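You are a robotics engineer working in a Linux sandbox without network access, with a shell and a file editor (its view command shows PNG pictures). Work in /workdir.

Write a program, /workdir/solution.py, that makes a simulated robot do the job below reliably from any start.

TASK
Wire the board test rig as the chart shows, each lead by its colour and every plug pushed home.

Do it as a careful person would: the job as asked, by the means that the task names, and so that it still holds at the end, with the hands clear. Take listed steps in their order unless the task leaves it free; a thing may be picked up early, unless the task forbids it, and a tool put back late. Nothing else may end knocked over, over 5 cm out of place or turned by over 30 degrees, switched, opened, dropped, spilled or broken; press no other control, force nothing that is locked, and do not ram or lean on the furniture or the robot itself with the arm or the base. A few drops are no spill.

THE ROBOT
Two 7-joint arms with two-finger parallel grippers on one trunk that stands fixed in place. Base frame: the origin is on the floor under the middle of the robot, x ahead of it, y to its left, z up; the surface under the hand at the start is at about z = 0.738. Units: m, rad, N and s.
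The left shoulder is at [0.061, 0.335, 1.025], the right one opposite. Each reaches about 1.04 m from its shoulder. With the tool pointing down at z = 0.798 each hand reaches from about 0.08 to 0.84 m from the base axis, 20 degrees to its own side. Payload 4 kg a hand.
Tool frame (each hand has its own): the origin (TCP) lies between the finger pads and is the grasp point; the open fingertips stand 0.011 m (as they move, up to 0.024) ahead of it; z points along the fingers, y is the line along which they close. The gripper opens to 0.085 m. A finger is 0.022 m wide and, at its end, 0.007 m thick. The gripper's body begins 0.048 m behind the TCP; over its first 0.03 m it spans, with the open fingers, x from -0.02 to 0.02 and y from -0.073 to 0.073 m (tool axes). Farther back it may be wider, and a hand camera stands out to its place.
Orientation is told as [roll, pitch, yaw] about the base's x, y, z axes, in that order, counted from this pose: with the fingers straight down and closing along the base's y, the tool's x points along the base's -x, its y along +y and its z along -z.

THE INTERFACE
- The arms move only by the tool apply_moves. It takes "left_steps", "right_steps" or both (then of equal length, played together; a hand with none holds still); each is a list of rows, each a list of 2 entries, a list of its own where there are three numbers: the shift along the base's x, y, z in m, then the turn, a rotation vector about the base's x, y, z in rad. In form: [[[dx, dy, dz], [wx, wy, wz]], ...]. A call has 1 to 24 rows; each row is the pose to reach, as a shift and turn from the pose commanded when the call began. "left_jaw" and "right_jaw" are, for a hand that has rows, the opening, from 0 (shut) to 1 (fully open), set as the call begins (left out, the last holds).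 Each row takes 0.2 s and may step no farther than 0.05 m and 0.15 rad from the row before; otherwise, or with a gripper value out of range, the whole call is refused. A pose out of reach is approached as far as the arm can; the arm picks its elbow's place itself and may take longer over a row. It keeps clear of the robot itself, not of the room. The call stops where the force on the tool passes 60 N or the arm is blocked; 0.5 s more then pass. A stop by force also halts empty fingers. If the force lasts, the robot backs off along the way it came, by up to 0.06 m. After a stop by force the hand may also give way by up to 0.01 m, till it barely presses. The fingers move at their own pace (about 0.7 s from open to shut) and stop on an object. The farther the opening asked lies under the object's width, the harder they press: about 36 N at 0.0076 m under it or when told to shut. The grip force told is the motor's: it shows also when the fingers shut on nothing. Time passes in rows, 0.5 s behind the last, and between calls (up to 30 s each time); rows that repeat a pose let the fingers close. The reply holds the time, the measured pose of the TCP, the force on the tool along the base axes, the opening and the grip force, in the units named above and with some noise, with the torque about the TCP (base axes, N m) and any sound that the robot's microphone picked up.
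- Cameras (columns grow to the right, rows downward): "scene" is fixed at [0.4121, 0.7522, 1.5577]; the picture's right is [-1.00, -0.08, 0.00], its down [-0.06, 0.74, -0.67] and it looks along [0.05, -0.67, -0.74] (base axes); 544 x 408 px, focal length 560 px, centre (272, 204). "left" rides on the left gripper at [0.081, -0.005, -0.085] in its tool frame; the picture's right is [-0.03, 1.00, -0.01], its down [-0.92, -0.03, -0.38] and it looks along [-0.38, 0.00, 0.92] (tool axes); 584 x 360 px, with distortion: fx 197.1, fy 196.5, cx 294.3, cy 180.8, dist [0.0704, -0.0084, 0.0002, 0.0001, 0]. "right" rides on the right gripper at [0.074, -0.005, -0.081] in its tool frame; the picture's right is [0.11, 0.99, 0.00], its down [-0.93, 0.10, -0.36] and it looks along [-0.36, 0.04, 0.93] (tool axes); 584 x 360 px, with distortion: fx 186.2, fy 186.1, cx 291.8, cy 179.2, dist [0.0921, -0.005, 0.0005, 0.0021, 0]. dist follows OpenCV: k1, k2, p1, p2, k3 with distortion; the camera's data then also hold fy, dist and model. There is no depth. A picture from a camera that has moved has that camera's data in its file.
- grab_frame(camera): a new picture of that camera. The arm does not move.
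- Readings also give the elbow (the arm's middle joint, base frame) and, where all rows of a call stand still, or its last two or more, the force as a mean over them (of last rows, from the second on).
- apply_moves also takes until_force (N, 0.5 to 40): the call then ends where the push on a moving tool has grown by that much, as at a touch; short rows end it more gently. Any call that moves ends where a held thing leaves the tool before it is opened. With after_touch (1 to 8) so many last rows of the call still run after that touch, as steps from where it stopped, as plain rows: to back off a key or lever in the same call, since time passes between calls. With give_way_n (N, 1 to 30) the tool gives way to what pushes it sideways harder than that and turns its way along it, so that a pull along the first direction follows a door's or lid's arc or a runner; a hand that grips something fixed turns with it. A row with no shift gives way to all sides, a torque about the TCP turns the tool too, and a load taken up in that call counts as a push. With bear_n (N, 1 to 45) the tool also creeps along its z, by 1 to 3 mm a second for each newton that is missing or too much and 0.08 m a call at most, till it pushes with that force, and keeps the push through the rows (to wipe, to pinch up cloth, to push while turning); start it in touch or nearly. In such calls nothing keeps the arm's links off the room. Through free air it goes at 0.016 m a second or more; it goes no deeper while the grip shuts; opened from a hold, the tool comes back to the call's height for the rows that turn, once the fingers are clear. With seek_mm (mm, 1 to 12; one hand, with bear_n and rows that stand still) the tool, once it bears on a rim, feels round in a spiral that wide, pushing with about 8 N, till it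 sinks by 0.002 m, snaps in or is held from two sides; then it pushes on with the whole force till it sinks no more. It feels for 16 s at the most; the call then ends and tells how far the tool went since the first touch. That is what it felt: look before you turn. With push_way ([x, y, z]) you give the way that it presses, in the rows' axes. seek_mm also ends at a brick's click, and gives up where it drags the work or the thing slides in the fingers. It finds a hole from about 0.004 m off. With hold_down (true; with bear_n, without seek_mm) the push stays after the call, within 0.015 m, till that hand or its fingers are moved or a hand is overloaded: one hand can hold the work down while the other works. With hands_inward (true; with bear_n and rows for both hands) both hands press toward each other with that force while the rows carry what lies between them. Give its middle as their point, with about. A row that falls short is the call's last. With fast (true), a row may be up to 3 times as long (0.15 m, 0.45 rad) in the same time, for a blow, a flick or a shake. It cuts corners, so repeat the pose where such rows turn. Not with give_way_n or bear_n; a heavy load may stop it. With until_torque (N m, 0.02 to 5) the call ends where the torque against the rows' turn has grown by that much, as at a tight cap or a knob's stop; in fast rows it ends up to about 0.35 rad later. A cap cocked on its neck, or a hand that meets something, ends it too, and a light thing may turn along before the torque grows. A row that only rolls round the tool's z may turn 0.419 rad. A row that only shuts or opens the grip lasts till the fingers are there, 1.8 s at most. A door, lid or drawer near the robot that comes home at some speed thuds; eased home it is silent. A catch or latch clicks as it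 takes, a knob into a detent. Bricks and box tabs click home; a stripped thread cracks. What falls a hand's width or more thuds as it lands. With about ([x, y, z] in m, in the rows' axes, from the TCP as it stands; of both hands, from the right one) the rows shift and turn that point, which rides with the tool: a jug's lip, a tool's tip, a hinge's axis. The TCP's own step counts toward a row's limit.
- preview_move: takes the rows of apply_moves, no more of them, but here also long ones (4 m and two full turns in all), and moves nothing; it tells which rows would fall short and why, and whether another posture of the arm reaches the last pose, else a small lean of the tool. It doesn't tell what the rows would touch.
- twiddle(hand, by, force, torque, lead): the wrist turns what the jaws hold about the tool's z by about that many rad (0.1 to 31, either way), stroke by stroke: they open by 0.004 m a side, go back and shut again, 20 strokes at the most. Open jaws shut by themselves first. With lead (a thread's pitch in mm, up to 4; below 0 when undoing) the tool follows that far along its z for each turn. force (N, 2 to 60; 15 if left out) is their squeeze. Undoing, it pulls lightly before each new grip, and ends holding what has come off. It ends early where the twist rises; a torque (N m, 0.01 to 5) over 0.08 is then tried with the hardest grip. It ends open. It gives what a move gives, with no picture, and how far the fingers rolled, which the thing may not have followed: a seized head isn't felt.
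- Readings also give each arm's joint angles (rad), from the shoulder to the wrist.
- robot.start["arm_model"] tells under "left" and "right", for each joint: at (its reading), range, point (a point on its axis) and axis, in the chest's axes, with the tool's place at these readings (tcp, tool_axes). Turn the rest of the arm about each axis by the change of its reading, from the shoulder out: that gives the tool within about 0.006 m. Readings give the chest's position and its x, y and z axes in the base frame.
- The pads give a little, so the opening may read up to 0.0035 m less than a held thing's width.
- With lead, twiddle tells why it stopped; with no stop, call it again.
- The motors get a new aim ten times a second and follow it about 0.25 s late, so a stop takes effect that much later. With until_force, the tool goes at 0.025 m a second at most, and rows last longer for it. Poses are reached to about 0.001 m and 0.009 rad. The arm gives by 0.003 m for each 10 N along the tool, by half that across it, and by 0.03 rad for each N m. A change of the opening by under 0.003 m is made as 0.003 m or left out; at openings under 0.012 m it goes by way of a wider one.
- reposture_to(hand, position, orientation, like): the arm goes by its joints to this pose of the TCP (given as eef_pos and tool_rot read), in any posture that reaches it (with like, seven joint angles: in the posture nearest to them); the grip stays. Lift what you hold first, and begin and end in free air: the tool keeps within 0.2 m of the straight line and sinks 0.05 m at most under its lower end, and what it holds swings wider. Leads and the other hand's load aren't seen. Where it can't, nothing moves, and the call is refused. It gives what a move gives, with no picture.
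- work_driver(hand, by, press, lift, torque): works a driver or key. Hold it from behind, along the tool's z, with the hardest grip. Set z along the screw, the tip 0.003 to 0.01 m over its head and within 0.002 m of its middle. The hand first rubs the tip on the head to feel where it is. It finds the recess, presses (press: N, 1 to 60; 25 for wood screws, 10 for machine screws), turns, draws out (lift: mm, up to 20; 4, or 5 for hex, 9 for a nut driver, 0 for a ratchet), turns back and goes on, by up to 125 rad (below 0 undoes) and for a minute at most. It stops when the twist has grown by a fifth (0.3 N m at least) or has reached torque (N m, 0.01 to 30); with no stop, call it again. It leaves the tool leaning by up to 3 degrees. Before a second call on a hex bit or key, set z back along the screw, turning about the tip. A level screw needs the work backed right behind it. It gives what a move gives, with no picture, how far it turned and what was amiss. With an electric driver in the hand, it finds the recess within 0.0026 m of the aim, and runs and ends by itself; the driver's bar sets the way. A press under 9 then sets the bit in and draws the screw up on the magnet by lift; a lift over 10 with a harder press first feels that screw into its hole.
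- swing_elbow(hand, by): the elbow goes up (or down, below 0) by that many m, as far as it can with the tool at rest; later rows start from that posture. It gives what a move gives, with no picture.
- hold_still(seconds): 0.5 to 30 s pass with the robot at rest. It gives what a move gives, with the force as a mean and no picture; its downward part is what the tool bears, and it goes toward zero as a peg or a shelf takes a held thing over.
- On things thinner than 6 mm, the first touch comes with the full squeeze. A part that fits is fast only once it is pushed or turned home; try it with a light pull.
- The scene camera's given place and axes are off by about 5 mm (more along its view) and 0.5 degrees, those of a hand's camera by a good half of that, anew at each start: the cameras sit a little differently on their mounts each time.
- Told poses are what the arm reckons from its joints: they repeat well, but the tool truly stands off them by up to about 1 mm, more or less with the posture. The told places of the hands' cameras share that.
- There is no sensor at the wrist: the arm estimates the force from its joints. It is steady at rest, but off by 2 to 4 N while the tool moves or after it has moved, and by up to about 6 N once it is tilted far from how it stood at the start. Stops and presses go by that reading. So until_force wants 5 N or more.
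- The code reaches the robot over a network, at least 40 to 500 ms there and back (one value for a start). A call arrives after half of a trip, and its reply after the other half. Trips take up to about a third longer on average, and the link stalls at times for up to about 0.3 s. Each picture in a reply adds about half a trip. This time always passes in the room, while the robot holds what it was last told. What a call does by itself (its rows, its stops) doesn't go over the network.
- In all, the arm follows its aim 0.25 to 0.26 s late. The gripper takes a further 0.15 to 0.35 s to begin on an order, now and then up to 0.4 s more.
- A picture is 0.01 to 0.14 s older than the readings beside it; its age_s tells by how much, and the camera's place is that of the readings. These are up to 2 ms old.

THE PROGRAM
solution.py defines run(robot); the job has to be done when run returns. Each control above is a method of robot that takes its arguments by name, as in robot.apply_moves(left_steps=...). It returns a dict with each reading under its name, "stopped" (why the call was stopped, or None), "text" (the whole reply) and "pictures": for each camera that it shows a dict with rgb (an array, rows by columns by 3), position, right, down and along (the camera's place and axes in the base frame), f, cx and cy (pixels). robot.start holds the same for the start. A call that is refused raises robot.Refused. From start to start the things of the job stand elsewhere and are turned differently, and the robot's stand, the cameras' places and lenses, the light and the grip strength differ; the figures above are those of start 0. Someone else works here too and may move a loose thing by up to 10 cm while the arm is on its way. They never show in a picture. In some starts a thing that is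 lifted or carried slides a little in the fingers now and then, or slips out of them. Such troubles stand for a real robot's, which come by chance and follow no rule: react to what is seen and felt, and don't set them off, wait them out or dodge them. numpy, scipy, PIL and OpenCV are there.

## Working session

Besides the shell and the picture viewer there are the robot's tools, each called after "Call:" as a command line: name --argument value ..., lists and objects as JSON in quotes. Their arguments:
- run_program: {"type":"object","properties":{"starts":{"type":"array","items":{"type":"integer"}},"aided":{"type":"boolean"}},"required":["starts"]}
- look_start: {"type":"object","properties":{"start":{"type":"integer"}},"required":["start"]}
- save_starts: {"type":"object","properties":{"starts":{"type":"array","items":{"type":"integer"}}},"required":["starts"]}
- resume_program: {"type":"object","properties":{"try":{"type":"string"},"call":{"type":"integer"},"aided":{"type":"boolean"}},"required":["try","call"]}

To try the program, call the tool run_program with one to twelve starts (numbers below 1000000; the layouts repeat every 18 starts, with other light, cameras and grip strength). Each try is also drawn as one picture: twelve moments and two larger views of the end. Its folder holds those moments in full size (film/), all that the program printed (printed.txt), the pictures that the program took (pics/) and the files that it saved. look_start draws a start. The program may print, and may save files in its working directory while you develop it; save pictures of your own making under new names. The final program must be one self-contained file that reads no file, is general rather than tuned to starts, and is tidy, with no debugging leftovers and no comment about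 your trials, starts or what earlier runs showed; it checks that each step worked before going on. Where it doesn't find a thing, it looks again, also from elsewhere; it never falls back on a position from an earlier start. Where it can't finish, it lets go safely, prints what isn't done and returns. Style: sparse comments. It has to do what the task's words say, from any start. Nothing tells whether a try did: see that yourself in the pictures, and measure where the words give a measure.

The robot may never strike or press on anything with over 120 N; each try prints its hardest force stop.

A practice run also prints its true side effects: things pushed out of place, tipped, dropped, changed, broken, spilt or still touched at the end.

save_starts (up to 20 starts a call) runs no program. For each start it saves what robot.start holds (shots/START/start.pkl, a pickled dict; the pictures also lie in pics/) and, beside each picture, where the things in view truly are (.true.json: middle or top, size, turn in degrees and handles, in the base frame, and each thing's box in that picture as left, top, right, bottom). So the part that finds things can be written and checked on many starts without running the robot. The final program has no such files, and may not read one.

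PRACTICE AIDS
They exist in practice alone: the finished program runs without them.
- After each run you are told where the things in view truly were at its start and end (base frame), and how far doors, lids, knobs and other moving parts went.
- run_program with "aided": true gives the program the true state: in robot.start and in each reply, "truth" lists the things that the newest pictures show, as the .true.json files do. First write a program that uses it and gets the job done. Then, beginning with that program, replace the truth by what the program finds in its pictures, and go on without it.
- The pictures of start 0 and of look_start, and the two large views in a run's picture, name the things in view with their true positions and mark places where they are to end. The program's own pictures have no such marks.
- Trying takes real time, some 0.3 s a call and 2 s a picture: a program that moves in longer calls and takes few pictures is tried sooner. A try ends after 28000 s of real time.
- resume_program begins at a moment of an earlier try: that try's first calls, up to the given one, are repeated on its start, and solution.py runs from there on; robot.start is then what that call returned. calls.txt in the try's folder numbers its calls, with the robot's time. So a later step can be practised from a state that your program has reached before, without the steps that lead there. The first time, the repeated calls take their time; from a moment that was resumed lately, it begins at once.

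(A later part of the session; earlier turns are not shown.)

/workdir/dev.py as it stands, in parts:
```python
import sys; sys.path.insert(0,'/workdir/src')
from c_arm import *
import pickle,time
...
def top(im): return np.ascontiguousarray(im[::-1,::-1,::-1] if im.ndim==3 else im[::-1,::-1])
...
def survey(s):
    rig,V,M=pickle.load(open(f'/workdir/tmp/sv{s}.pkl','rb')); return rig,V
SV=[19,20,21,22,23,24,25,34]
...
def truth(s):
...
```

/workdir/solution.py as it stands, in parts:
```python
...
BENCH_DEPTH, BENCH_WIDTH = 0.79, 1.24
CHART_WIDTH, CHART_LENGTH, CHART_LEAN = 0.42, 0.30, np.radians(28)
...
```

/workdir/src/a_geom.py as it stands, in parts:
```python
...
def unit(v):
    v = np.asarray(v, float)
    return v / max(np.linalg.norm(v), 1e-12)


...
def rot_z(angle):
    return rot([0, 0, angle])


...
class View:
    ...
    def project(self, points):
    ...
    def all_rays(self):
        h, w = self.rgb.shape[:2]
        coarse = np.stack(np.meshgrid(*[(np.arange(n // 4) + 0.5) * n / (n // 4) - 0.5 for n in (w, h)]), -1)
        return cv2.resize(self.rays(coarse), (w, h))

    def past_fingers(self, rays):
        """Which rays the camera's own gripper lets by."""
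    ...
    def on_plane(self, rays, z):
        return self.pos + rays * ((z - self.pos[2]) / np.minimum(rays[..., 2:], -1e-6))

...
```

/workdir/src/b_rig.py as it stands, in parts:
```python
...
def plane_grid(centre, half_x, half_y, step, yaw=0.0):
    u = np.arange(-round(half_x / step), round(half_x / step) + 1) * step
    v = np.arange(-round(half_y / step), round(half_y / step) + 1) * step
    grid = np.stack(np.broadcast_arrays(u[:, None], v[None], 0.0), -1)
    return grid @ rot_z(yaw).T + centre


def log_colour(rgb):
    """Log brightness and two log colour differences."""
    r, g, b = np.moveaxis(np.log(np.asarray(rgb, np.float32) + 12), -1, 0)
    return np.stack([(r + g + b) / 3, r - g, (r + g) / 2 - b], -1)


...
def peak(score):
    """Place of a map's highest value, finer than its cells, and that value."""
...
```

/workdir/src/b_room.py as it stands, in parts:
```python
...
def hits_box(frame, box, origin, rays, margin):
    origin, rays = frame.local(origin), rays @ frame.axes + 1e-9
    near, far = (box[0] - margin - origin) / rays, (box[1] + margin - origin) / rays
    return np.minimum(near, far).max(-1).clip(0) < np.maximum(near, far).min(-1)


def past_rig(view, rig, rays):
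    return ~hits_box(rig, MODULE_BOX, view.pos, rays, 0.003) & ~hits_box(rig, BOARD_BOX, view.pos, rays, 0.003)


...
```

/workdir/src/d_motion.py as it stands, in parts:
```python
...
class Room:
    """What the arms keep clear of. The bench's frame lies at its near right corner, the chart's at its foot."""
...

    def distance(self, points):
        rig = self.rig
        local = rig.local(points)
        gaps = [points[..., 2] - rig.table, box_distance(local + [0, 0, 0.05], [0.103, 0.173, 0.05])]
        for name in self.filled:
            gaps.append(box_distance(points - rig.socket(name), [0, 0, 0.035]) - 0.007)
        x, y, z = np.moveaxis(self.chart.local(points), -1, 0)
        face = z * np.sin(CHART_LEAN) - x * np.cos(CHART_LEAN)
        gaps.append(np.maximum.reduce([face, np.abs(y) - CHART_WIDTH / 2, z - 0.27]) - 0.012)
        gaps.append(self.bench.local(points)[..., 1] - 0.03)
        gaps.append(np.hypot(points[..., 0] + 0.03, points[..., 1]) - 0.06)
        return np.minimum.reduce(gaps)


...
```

View /workdir/tmp/a.png

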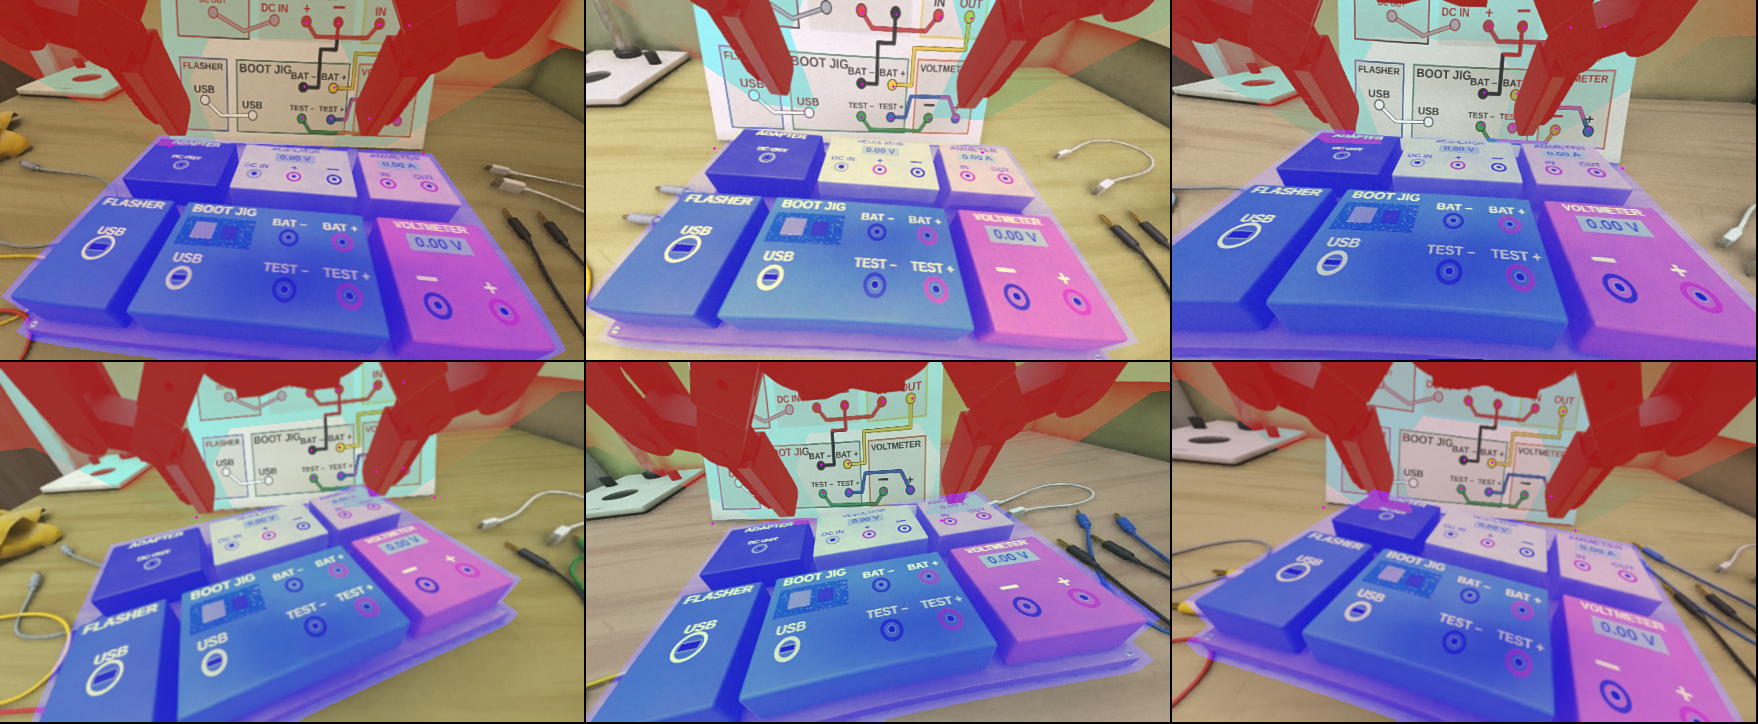

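```bash
cd /workdir; cat > src/e_plugs.py <<'E'
from d_motion import *

# Lengths of body and pin, width and height as it lies, and the pin's width (m).
Kind = namedtuple("Kind", "name body pin width height pin_width")
BANANA = Kind("banana", 0.026, 0.017, 0.0096, 0.0096, 0.004)
BARREL = Kind("barrel", 0.026, 0.010, 0.0100, 0.0100, 0.0055)
USB_KINDS = [Kind("wide", 0.024, 0.009, 0.016, 0.0085, 0.012), Kind("wide", 0.024, 0.009, 0.0085, 0.016, 0.0045),
             Kind("slim", 0.022, 0.0065, 0.012, 0.0065, 0.0083), Kind("slim", 0.022, 0.0065, 0.0065, 0.012, 0.0025)]
# Each lead's log colour against the bench's wood.
TINTS = {"green": (-0.2, -0.7, -0.2), "blue": (-0.15, -0.37, -0.84), "black": (-0.6, -0.08, -0.22),
         "grey": (0.13, -0.11, -0.31), "red": (-0.15, 0.65, 0.1), "yellow": (0.03, 0.02, 0.6), "white": (0.42, -0.08, -0.25)}
TINT_WEIGHTS = np.float32([1, 3, 2])

# The middle of the body, the direction of the pin, and how well it matched.
Plug = namedtuple("Plug", "colour kind centre axis score")


def kinds_of(colour):
    return {"grey": [BARREL], "white": USB_KINDS}.get(colour, [BANANA])


def disc(radius):
    return cv2.getStructuringElement(cv2.MORPH_ELLIPSE, (2 * radius + 1, 2 * radius + 1))


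class Ground:
    """What a picture shows of the bench's top, as contrast against the bare wood."""

    def __init__(self, view, room):
        self.view, rig, rays = view, room.rig, view.all_rays()
        points = view.on_plane(rays, rig.table)
        chart = np.array([[0, -CHART_WIDTH / 2, 0], [CHART_DEPTH, CHART_WIDTH / 2, 0.02]])
        self.valid = (view.past_fingers(rays) & past_rig(view, rig, rays) & (room.on_bench(points) > 0.004)
                      & ~hits_box(room.chart, chart, view.pos, rays, 0.01) & (np.linalg.norm(points - view.pos, axis=-1) < 0.5))
        colour = log_colour(view.rgb)
        smooth = cv2.blur(colour, (3, 3))
        wood = np.median(smooth[self.valid], 0) if self.valid.any() else 0
        for weights, limit, size in (((0.4, 3, 2), 0.55, 41), (TINT_WEIGHTS, 0.33, 21)):
            odd = ~self.valid | (np.linalg.norm((smooth - wood) * np.float32(weights), axis=-1) > limit)
            bare = (1 - cv2.dilate(odd.astype(np.float32), disc(2)))[..., None]
            wood = (spread(smooth * bare, size) + 0.01 * wood) / (spread(bare, size)[..., None] + 0.01)
        self.contrast = (colour - wood) * TINT_WEIGHTS * self.valid[..., None]

    def sample(self, points):
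        contrast, seen = self.view.sample(points, self.contrast)
        seen &= self.view.sample(points, self.valid.astype(np.float32))[0] > 0.99
        return contrast * seen[..., None], seen


def spread(image, size):
    return cv2.blur(cv2.blur(image, (size, size)), (size, size))


def share_of(contrast, tint):
    """How much of each pixel has this tint."""
    tint = np.float32(tint)
    size = np.linalg.norm(tint)
    part = contrast @ tint / size ** 2
    stray = np.linalg.norm(contrast - part[..., None] * tint, axis=-1) / (0.25 + 0.45 * size * part.clip(0, 1))
    return (part.clip(0, 1.5) * np.exp(-stray ** 4)).astype(np.float32)


def outline(kind, along, across, slant=(0.0, 0.0)):
    """A plug's picture and the weight of each place in it, seen at a slant along and across it."""
    def ramp(x):
        return np.clip(0.5 + x / 0.002, 0, 1)

    boxy = kind.width != kind.height
    half = kind.width / 2 if not boxy else (kind.width * np.cos(slant[1]) + kind.height * abs(np.sin(slant[1]))) / 2
    across = np.abs(across)
    bulge = kind.height / 2 * abs(np.tan(slant[0])) * (1 if boxy else np.sqrt(np.clip(1 - (across / half) ** 2, 0, 1)))
    behind, ahead = -along - kind.body / 2, along - kind.body / 2
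    body = ramp(half - across) * ramp(bulge - np.maximum(ahead, behind))
    tail = (along < 0) * ramp(0.0017 + 0.0012 * ramp(0.008 - behind) - across)
    pin = (along > 0) * ramp(kind.pin - ahead) * ramp(kind.pin_width / 2 - across)
    weight = (across < half + 0.003) & (behind < 0.013) & (ahead < kind.pin + 0.004)
    weight &= (across < 0.006) | (np.maximum(behind, ahead) < 0.006)
    return np.maximum.reduce([body, tail, 0.2 * pin]).astype(np.float32), weight.astype(np.float32)


def likeness(image, shape, weight):
    """Correlation of a picture with a shape at every place; faint patterns count for little."""
    weight = weight / weight.sum()
    shape = shape - (shape * weight).sum()
    mean, square = cv2.filter2D(image, -1, weight), cv2.filter2D(image ** 2, -1, weight)
    return cv2.filter2D(image, -1, shape * weight) / np.sqrt((square - mean ** 2 + 0.01) * (shape ** 2 * weight).sum())


def heading(axis):
    return np.arctan2(axis[1], axis[0])


def spot_plugs(ground, colour, table):
    """Rough places of this colour's plugs in one picture."""
    step, found = 0.0015, []
    grid = plane_grid(np.array([*ground.view.pos[:2], table + 0.005]), 0.36, 0.36, step)
    share = share_of(ground.sample(grid)[0], TINTS[colour] * TINT_WEIGHTS)
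    thick = cv2.GaussianBlur(cv2.erode(share, disc(1)), (0, 0), 2.5) - cv2.blur(share, (21, 21))
    peaks = np.argwhere((thick == cv2.dilate(thick, disc(4))) & (thick > 0.13))
    offsets = np.mgrid[-24:25, -24:25].transpose(1, 2, 0) * step
    turns_tried = np.radians(np.arange(0, 360, 10.0))
    shapes = [(kind, turn, outline(kind, *(offsets @ rot_z(turn)[:2, :2]).transpose(2, 0, 1)))
              for kind in kinds_of(colour)[:3] for turn in turns_tried if len(peaks)]
    for i, j in sorted(peaks, key=lambda at: -thick[tuple(at)])[:5]:
        patch = cv2.getRectSubPix(share, (65, 65), (float(j), float(i)))
        scores = np.array([likeness(patch, *shape)[24:41, 24:41] for _, _, shape in shapes])
        for _ in range(2):
            k, a, b = np.unravel_index(scores.argmax(), scores.shape)
            kind, turn, _ = shapes[k]
            if scores[k, a, b] > 0.45:
                found.append(Plug(colour, kind, grid[i, j] + [(a - 8) * step, (b - 8) * step, 0], rot_z(turn)[:, 0], scores[k, a, b]))
            scores[:, np.abs((np.mgrid[:17, :17].transpose(1, 2, 0) - [a, b]) @ rot_z(turn)[:2, 1]) < 5] = 0
    return found


def match_plug(ground, plug, reach):
    """The plug moved and turned across the line of sight to where it matches the picture best."""
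    step, ray = 0.0006, unit(plug.centre - ground.view.pos)
    across = unit(np.cross(ray, plug.axis))
    slant = np.arcsin(np.clip([ray @ plug.axis, across[2]], -0.8, 0.8))
    a, b = np.mgrid[-60:61, -24:25] * step
    shape, weight = outline(plug.kind, a, b, slant)
    core = ground.sample(plug.centre + a[46:75, 21:28, None] * plug.axis + b[46:75, 21:28, None] * across)[0]
    tint, usual = np.median(core, (0, 1)) + 1e-6, TINTS[plug.colour] * TINT_WEIGHTS
    n = round(reach / step)
    a, b = np.mgrid[-60 - n:61 + n, -24 - n:25 + n] * step
    turns_tried, results = np.linspace(-0.15, 0.15, 7), []
    for turn in turns_tried:
        u, v = np.array([[np.cos(turn), np.sin(turn)], [-np.sin(turn), np.cos(turn)]]) @ [plug.axis, across]
        share = share_of(ground.sample(plug.centre + a[..., None] * u + b[..., None] * v)[0], tint)
        at, score = peak(likeness(share, shape, weight)[60:-60, 24:-24])
        results.append((score, plug.centre + (at - n) * step @ [u, v]))
    scores = np.array([score for score, _ in results])
    k = scores.argmax()
    turn = turns_tried[k]
    if 0 < k < 6 and scores[k - 1:k + 2].min() > 0:
        turn += 0.025 * (scores[k - 1] - scores[k + 1]) / min(scores[k - 1] - 2 * scores[k] + scores[k + 1], -1e-9)
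    hue = np.arccos(np.clip(unit(tint) @ unit(usual), -1, 1))
    depth = np.log(np.linalg.norm(tint) / np.linalg.norm(usual))
    return plug._replace(centre=results[k][1], axis=plug.axis * np.cos(turn) + across * np.sin(turn),
                         score=scores[k] - 0.6 * hue ** 2 - 0.35 * depth ** 2)


def laid_flat(view, plug, table):
    """The plug put back on the bench along the line of sight."""
    ends = view.on_plane(plug.centre + np.outer([-0.01, 0.01], plug.axis) - view.pos, table + plug.kind.height / 2)
    return plug._replace(centre=ends.mean(0), axis=unit(ends[1] - ends[0]))


def overlap(a, b):
    gap = b.centre - a.centre
    return abs(gap @ a.axis) < 0.02 and abs(np.cross(a.axis, gap)[2]) < 0.007


def find_plugs(grounds, colours, table):
    """The plugs that lie on the bench in these pictures, clearest first."""
    found, kept = [], []
    for ground in grounds:
        for colour in colours:
            for rough in spot_plugs(ground, colour, table):
                tries = [rough._replace(kind=kind, axis=sign * rough.axis) for kind in kinds_of(colour) for sign in (1, -1)]
                best = max((match_plug(ground, plug, 0.005) for plug in tries), key=lambda plug: plug.score)
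                found.append(laid_flat(ground.view, best, table))
    for plug in sorted(found, key=lambda plug: -plug.score):
        if plug.score > 0.5 and not any(overlap(known, plug) for known in kept):
            kept.append(plug)
    return kept
E
python3 - <<'E'
p='/workdir/src/d_motion.py'; t=open(p).read()
t=t.replace('''    def distance(self, points):''','''    def on_bench(self, points):
        """How far points are inside the edges of the bench's top."""
        local = self.bench.local(points)[..., :2]
        return np.minimum(local, [BENCH_DEPTH, BENCH_WIDTH] - local).min(-1)

    def distance(self, points):''')
open(p,'w').write(t)
E
sed -i 's/^from c_arm import/from e_plugs import/' dev.py
cat >> dev.py <<'E'
def draw(v,plugs,sc=1.5,im=None):
    im=cv2.resize(top(v.rgb if im is None else im),None,fx=sc,fy=sc,interpolation=cv2.INTER_CUBIC); H,W=v.rgb.shape[:2]
    f=lambda p:tuple((([W-1,H-1]-v.project(p)+0.5)*sc-0.5).round().astype(int))
    for p in plugs:
        a,b=p.centre-p.axis*p.kind.body/2,p.centre+p.axis*p.kind.body/2
        cv2.line(im,f(a),f(b),(255,0,255)); cv2.circle(im,f(b),2,(255,255,0),-1); cv2.putText(im,'%s %.2f'%(p.colour[:4] if p.colour!='white' else p.kind.name+str(round(p.kind.width*1000)),p.score),f(b+p.axis*0.02),0,0.4,(255,255,255))
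    return im
E
cat > t8.py <<'E'
from dev import *
ims=[]; E=[]
for s in SV:
    rig,V=survey(s); room=Room(rig,rig.bench,rig.chart); T=truth(s)
    for i in (0,1,5,9):
        t=time.time(); g=Ground(V[i],room); t1=time.time(); P=find_plugs([g],TINTS,rig.table); out=[]
        for p in P:
            c=p.centre+p.axis*p.kind.pin/2; m=[np.array(x['centre'])-c for x in T if x['name'].startswith(p.colour) and np.linalg.norm(x['centre']-c)<0.025]
            e=min(m,key=np.linalg.norm) if m else None
            out.append('%s %.2f'%(p.colour[:4],p.score)+('' if e is None else '(%.1f,%.1f)'%(e@p.axis*1000,np.cross(p.axis,e)[2]*1000)))
        print(s,i,'%.1f %.1f'%(t1-t,time.time()-t1),*out)
        if s in (22,34) and i<2: ims.append(draw(V[i],P))
grid(ims,2)
E
python3 t8.py
```

```text
19 0 0.1 3.8 red 0.94(-1.2,0.4) red 0.94(-1.1,0.4) grey 0.91(-2.7,0.6) yell 0.90(-2.2,0.2) grey 0.89(-3.5,0.4) yell 0.89(-1.7,0.0) yell 0.62 yell 0.61 yell 0.61 yell 0.59 yell 0.55
19 1 0.1 2.8 blue 0.92(0.7,-0.2) gree 0.92 blue 0.90(0.8,-0.4) blac 0.87(0.7,0.4) whit 0.87 whit 0.86 blac 0.85(1.4,1.3) gree 0.85
19 5 0.1 2.9 red 0.93(-0.1,0.3) red 0.92(-0.4,-0.2) grey 0.91(-2.3,-0.1) yell 0.89(-1.7,0.5) grey 0.89(-1.6,0.4) yell 0.64 yell 0.64 yell 0.63 yell 0.60 yell 0.58 yell 0.56
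19 9 0.1 2.8 whit 0.90 blue 0.90(2.0,-0.5) blue 0.90(1.7,-0.5) whit 0.89 blac 0.86(1.3,0.1) blac 0.81(1.3,1.5) gree 0.75
20 0 0.1 3.2 grey 0.87(-0.4,0.3) grey 0.87(0.6,0.4) yell 0.65 whit 0.64 yell 0.64 yell 0.63 yell 0.63 yell 0.54 yell 0.54 yell 0.52
20 1 0.1 2.5 blue 0.92(2.2,0.2) blue 0.92(2.8,-0.1) gree 0.91 gree 0.89 blac 0.85(1.7,1.0) whit 0.84 blac 0.84(2.2,-0.2) whit 0.78
20 5 0.1 2.4 yell 0.88(0.3,1.2) grey 0.87(2.5,0.1) grey 0.87(1.5,0.4) yell 0.62 yell 0.61 yell 0.57 yell 0.54 yell 0.53
20 9 0.1 2.8 gree 0.91 blue 0.89(3.8,-0.9) gree 0.89 blue 0.89(3.6,-1.4) whit 0.81 whit 0.81 blac 0.80(1.2,-0.2) blac 0.78(2.2,-2.1)
21 0 0.1 2.5 yell 0.94(0.6,-0.2) yell 0.93(0.0,-0.5) red 0.92(0.3,-0.9) grey 0.88(-1.4,-0.5) grey 0.83(-1.4,-0.4) red 0.79(1.4,-1.3) yell 0.68 yell 0.66 yell 0.63 yell 0.60 yell 0.55 yell 0.54
21 1 0.1 2.2 gree 0.94 gree 0.90 blac 0.87(-0.1,1.1) blac 0.86(1.2,1.4) whit 0.83 whit 0.75
21 5 0.1 1.8 yell 0.91(-0.7,-0.1) red 0.89(0.4,0.2) grey 0.86(-1.5,-1.0) grey 0.85(-1.6,-0.8) yell 0.84(6.1,0.8) red 0.71(0.3,-1.3) yell 0.65 yell 0.65 yell 0.61 yell 0.58 yell 0.57
21 9 0.1 1.2 blac 0.83(5.2,1.1) whit 0.81 blac 0.80(4.9,2.2)
22 0 0.1 3.4 red 0.94(0.2,0.1) red 0.93(-0.3,0.6) yell 0.92(-0.5,0.5) yell 0.89(-0.8,0.8) grey 0.86(-1.8,0.3) grey 0.86(-1.5,0.1) grey 0.75 yell 0.72 grey 0.64 yell 0.61 yell 0.60 grey 0.59 blac 0.50
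22 1 0.1 2.9 blue 0.94(-0.2,0.0) blue 0.93(0.6,-0.3) gree 0.92 gree 0.91 blac 0.85(0.9,0.2) whit 0.83 whit 0.83 blac 0.77(1.8,-0.2) grey 0.64 grey 0.62
22 5 0.1 3.4 red 0.92(-0.0,0.2) red 0.90(-0.6,0.8) grey 0.90(-1.9,-0.4) yell 0.90(-0.8,1.1) yell 0.89(-0.6,0.7) grey 0.89(-1.6,-0.2) yell 0.72 yell 0.69 yell 0.59 yell 0.58
22 9 0.1 2.7 gree 0.93 gree 0.92 blue 0.90(1.7,-0.3) blue 0.88(1.9,-0.6) whit 0.88 whit 0.85 blac 0.83(1.4,-0.3) blac 0.74(7.7,-0.7)
23 0 0.1 1.7 red 0.91(-0.2,-0.3) yell 0.85(-0.4,-0.6) yell 0.85(-0.0,-0.9) grey 0.82(-0.7,-0.7) grey 0.81(0.0,-0.5) yell 0.62 yell 0.60
23 1 0.1 2.4 gree 0.89 gree 0.89 blue 0.86(0.8,1.0) blue 0.85(-0.1,-0.1) blac 0.81(1.0,1.0) blac 0.77(1.4,1.4) grey 0.55
23 5 0.1 1.7 yell 0.84(-0.5,-0.4) grey 0.80(-0.3,-0.7) grey 0.79(-1.0,-1.4) yell 0.65 yell 0.61 yell 0.59(-12.6,2.4) yell 0.58 yell 0.58 blac 0.52
23 9 0.1 3.0 blue 0.90(0.7,0.6) blue 0.89(0.1,-0.5) gree 0.88 gree 0.85 blac 0.78(1.4,0.3) blac 0.77(1.0,1.8) whit 0.75 grey 0.69 grey 0.53 blac 0.53
24 0 0.1 2.3 red 0.91(-0.3,1.6) yell 0.91(0.3,1.5) yell 0.90(0.7,0.4) grey 0.85(-2.0,1.1) grey 0.77(-11.4,-1.0) red 0.68(13.7,6.8) yell 0.67 yell 0.60 yell 0.58 yell 0.54 yell 0.53
24 1 0.1 2.9 gree 0.91 gree 0.91 blue 0.89(0.9,-0.5) blac 0.83(1.9,-0.7) whit 0.83 whit 0.76 blac 0.73(0.3,1.5) blac 0.60
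24 5 0.1 2.2 red 0.89(0.7,2.9) yell 0.87(1.6,1.1) grey 0.82(-0.9,0.6) grey 0.77(-11.8,-0.4) yell 0.66 yell 0.61 yell 0.56 yell 0.56
24 9 0.1 2.3 blue 0.92(-0.2,-0.2) blue 0.92(-0.4,-0.5) gree 0.91 gree 0.91 whit 0.82 whit 0.82 blac 0.71(0.7,-2.9) blac 0.69
25 0 0.1 3.1 yell 0.88(0.8,-0.2) red 0.88(0.2,-1.1) grey 0.79(-1.3,-0.2) grey 0.79(-1.5,0.1) red 0.69(10.1,2.8) yell 0.60 yell 0.60 yell 0.59 yell 0.53
25 1 0.1 3.2 blue 0.91(0.3,0.3) blue 0.90(-0.8,0.4) gree 0.84 blac 0.77(1.6,-0.6) blac 0.77(2.5,0.5) grey 0.75 gree 0.66 grey 0.65
25 5 0.1 2.5 grey 0.83(0.8,1.2) grey 0.82(-0.3,0.6) yell 0.75(-19.1,-1.6) yell 0.67 yell 0.66 yell 0.65 yell 0.59
25 9 0.1 2.9 gree 0.92 gree 0.91 blue 0.87(0.4,1.0) blac 0.78(0.4,-0.4) grey 0.78 grey 0.77 blac 0.67(-0.6,-2.1) grey 0.65
34 0 0.1 2.7 grey 0.86(-0.1,0.0) grey 0.83(-1.3,0.7) yell 0.62 yell 0.59 yell 0.59 yell 0.58 yell 0.55
34 1 0.1 2.2 gree 0.94 gree 0.93 blue 0.93(-1.2,-1.8) blue 0.92(-1.0,-1.3) blac 0.88(1.8,-0.8) blac 0.87(1.9,-0.5) blue 0.63
34 5 0.1 3.0 grey 0.84(-0.0,-1.0) grey 0.84(-0.0,-0.2) yell 0.63 yell 0.62 yell 0.59 yell 0.59 yell 0.58 yell 0.56 yell 0.54 whit 0.54 yell 0.52
34 9 0.1 1.3 blue 0.93(-1.7,-0.1) gree 0.92 gree 0.92 blac 0.80(0.5,1.1) blac 0.65(0.1,-2.3)
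```

View /workdir/tmp/a.png

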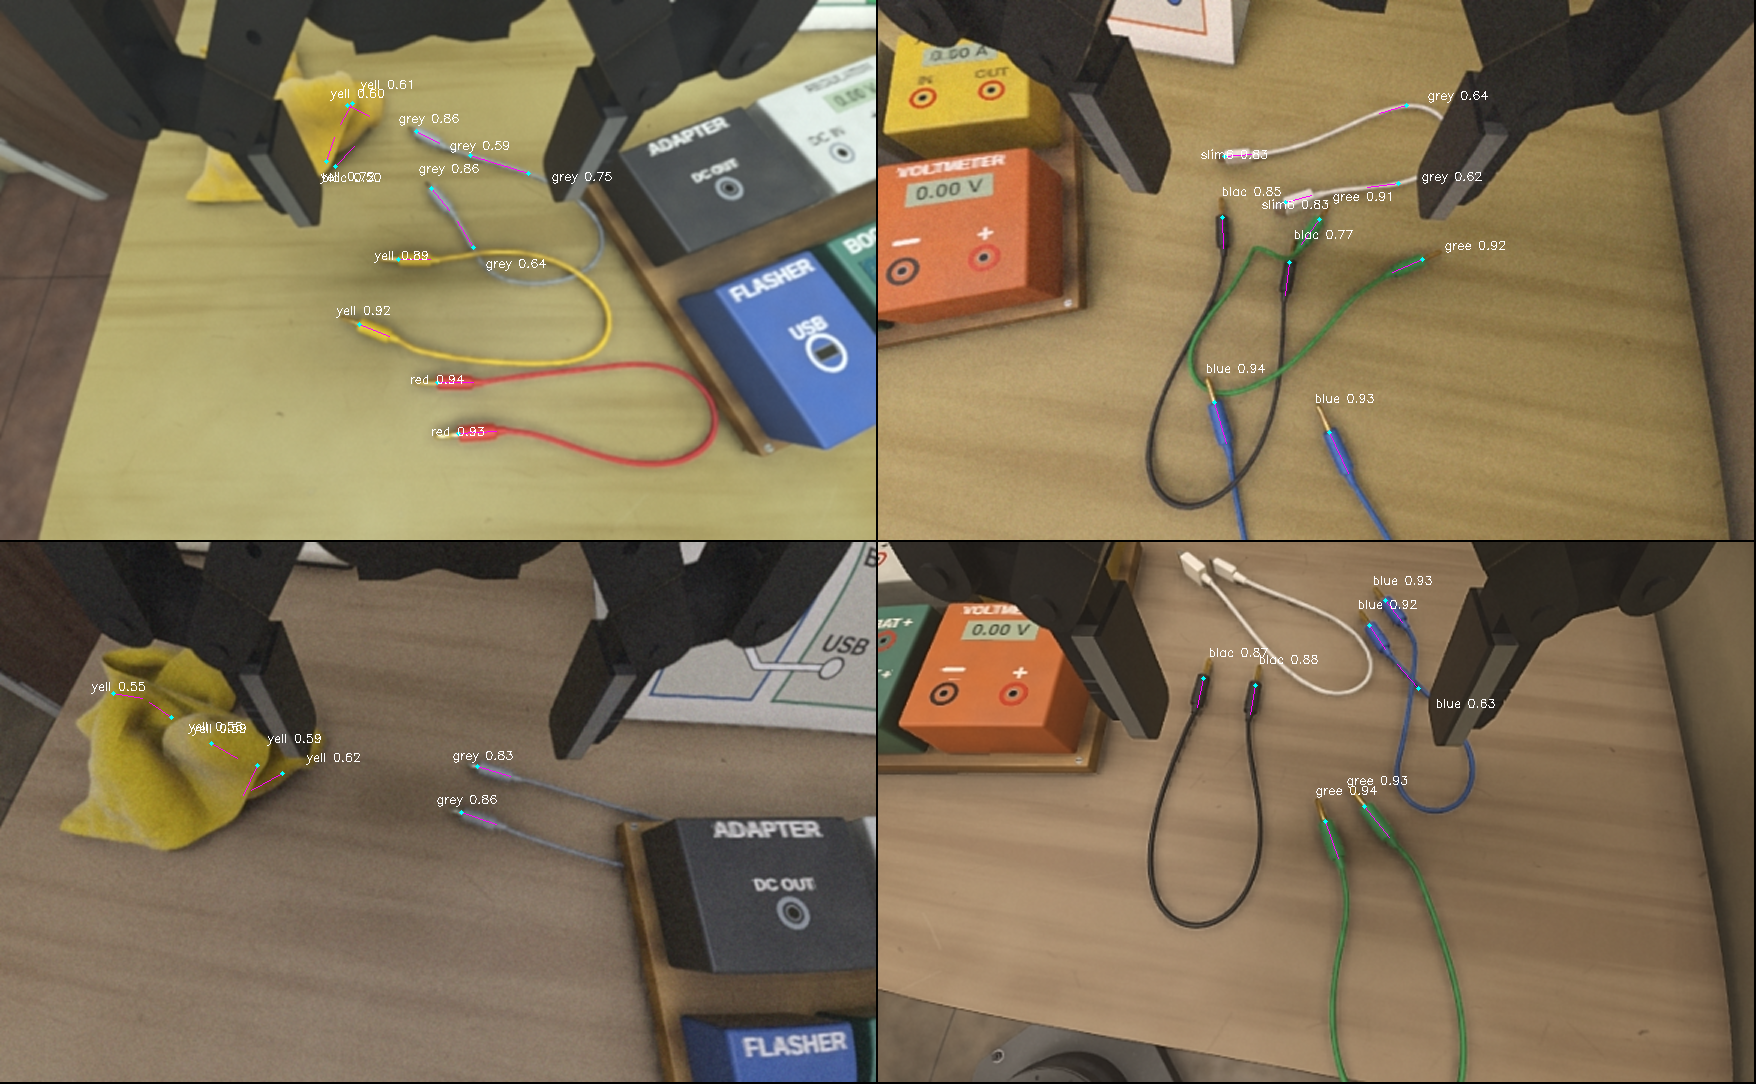

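```bash
cd /workdir; cat > t8.py <<'E'
from dev import *
print({(t['name'].split()[1],tuple(t['size'])) for s in range(36) for t in truth(s)})
ims=[]
def pt(g,p,c=None):
    c=p.centre if c is None else c
    n=unit(np.cross(c-g.view.pos,p.axis)); im=patch(g.view,c,p.axis,n,0.036,0.014,0.0003,0.01)
    for k in (-1,1): X=int((0.036+k*p.kind.body/2)/0.0003); cv2.line(im,(X,70),(X,90),(0,255,0))
    return im
W=[]
for s in SV:
    rig,V=survey(s); room=Room(rig,rig.bench,rig.chart); T=truth(s)
    for i in (0,1,5,9):
        g=Ground(V[i],room)
        for p in find_plugs([g],['white'] if i in (1,9) else [],rig.table)[:2]:
            im=pt(g,p); cv2.putText(im,'%d %s%d %.2f'%(s,p.kind.name,p.kind.width*1000,p.score),(2,88),0,0.4,(255,0,255)); W.append(im)
        if s in (19,20):
            for p in find_plugs([g],['blue','black'] if i in (1,9) else ['grey','red'],rig.table)[:4]:
                c=p.centre+p.axis*p.kind.pin/2; m=min([np.array(x['centre']) for x in T],key=lambda x:np.linalg.norm(x-c))
                ims.append(pt(g,p,m-p.axis*p.kind.pin/2))
grid(ims+W,8)
E
python3 t8.py
```

```text
{('barrel', (0.01, 0.01, 0.036)), ('banana', (0.01, 0.01, 0.043))}
```

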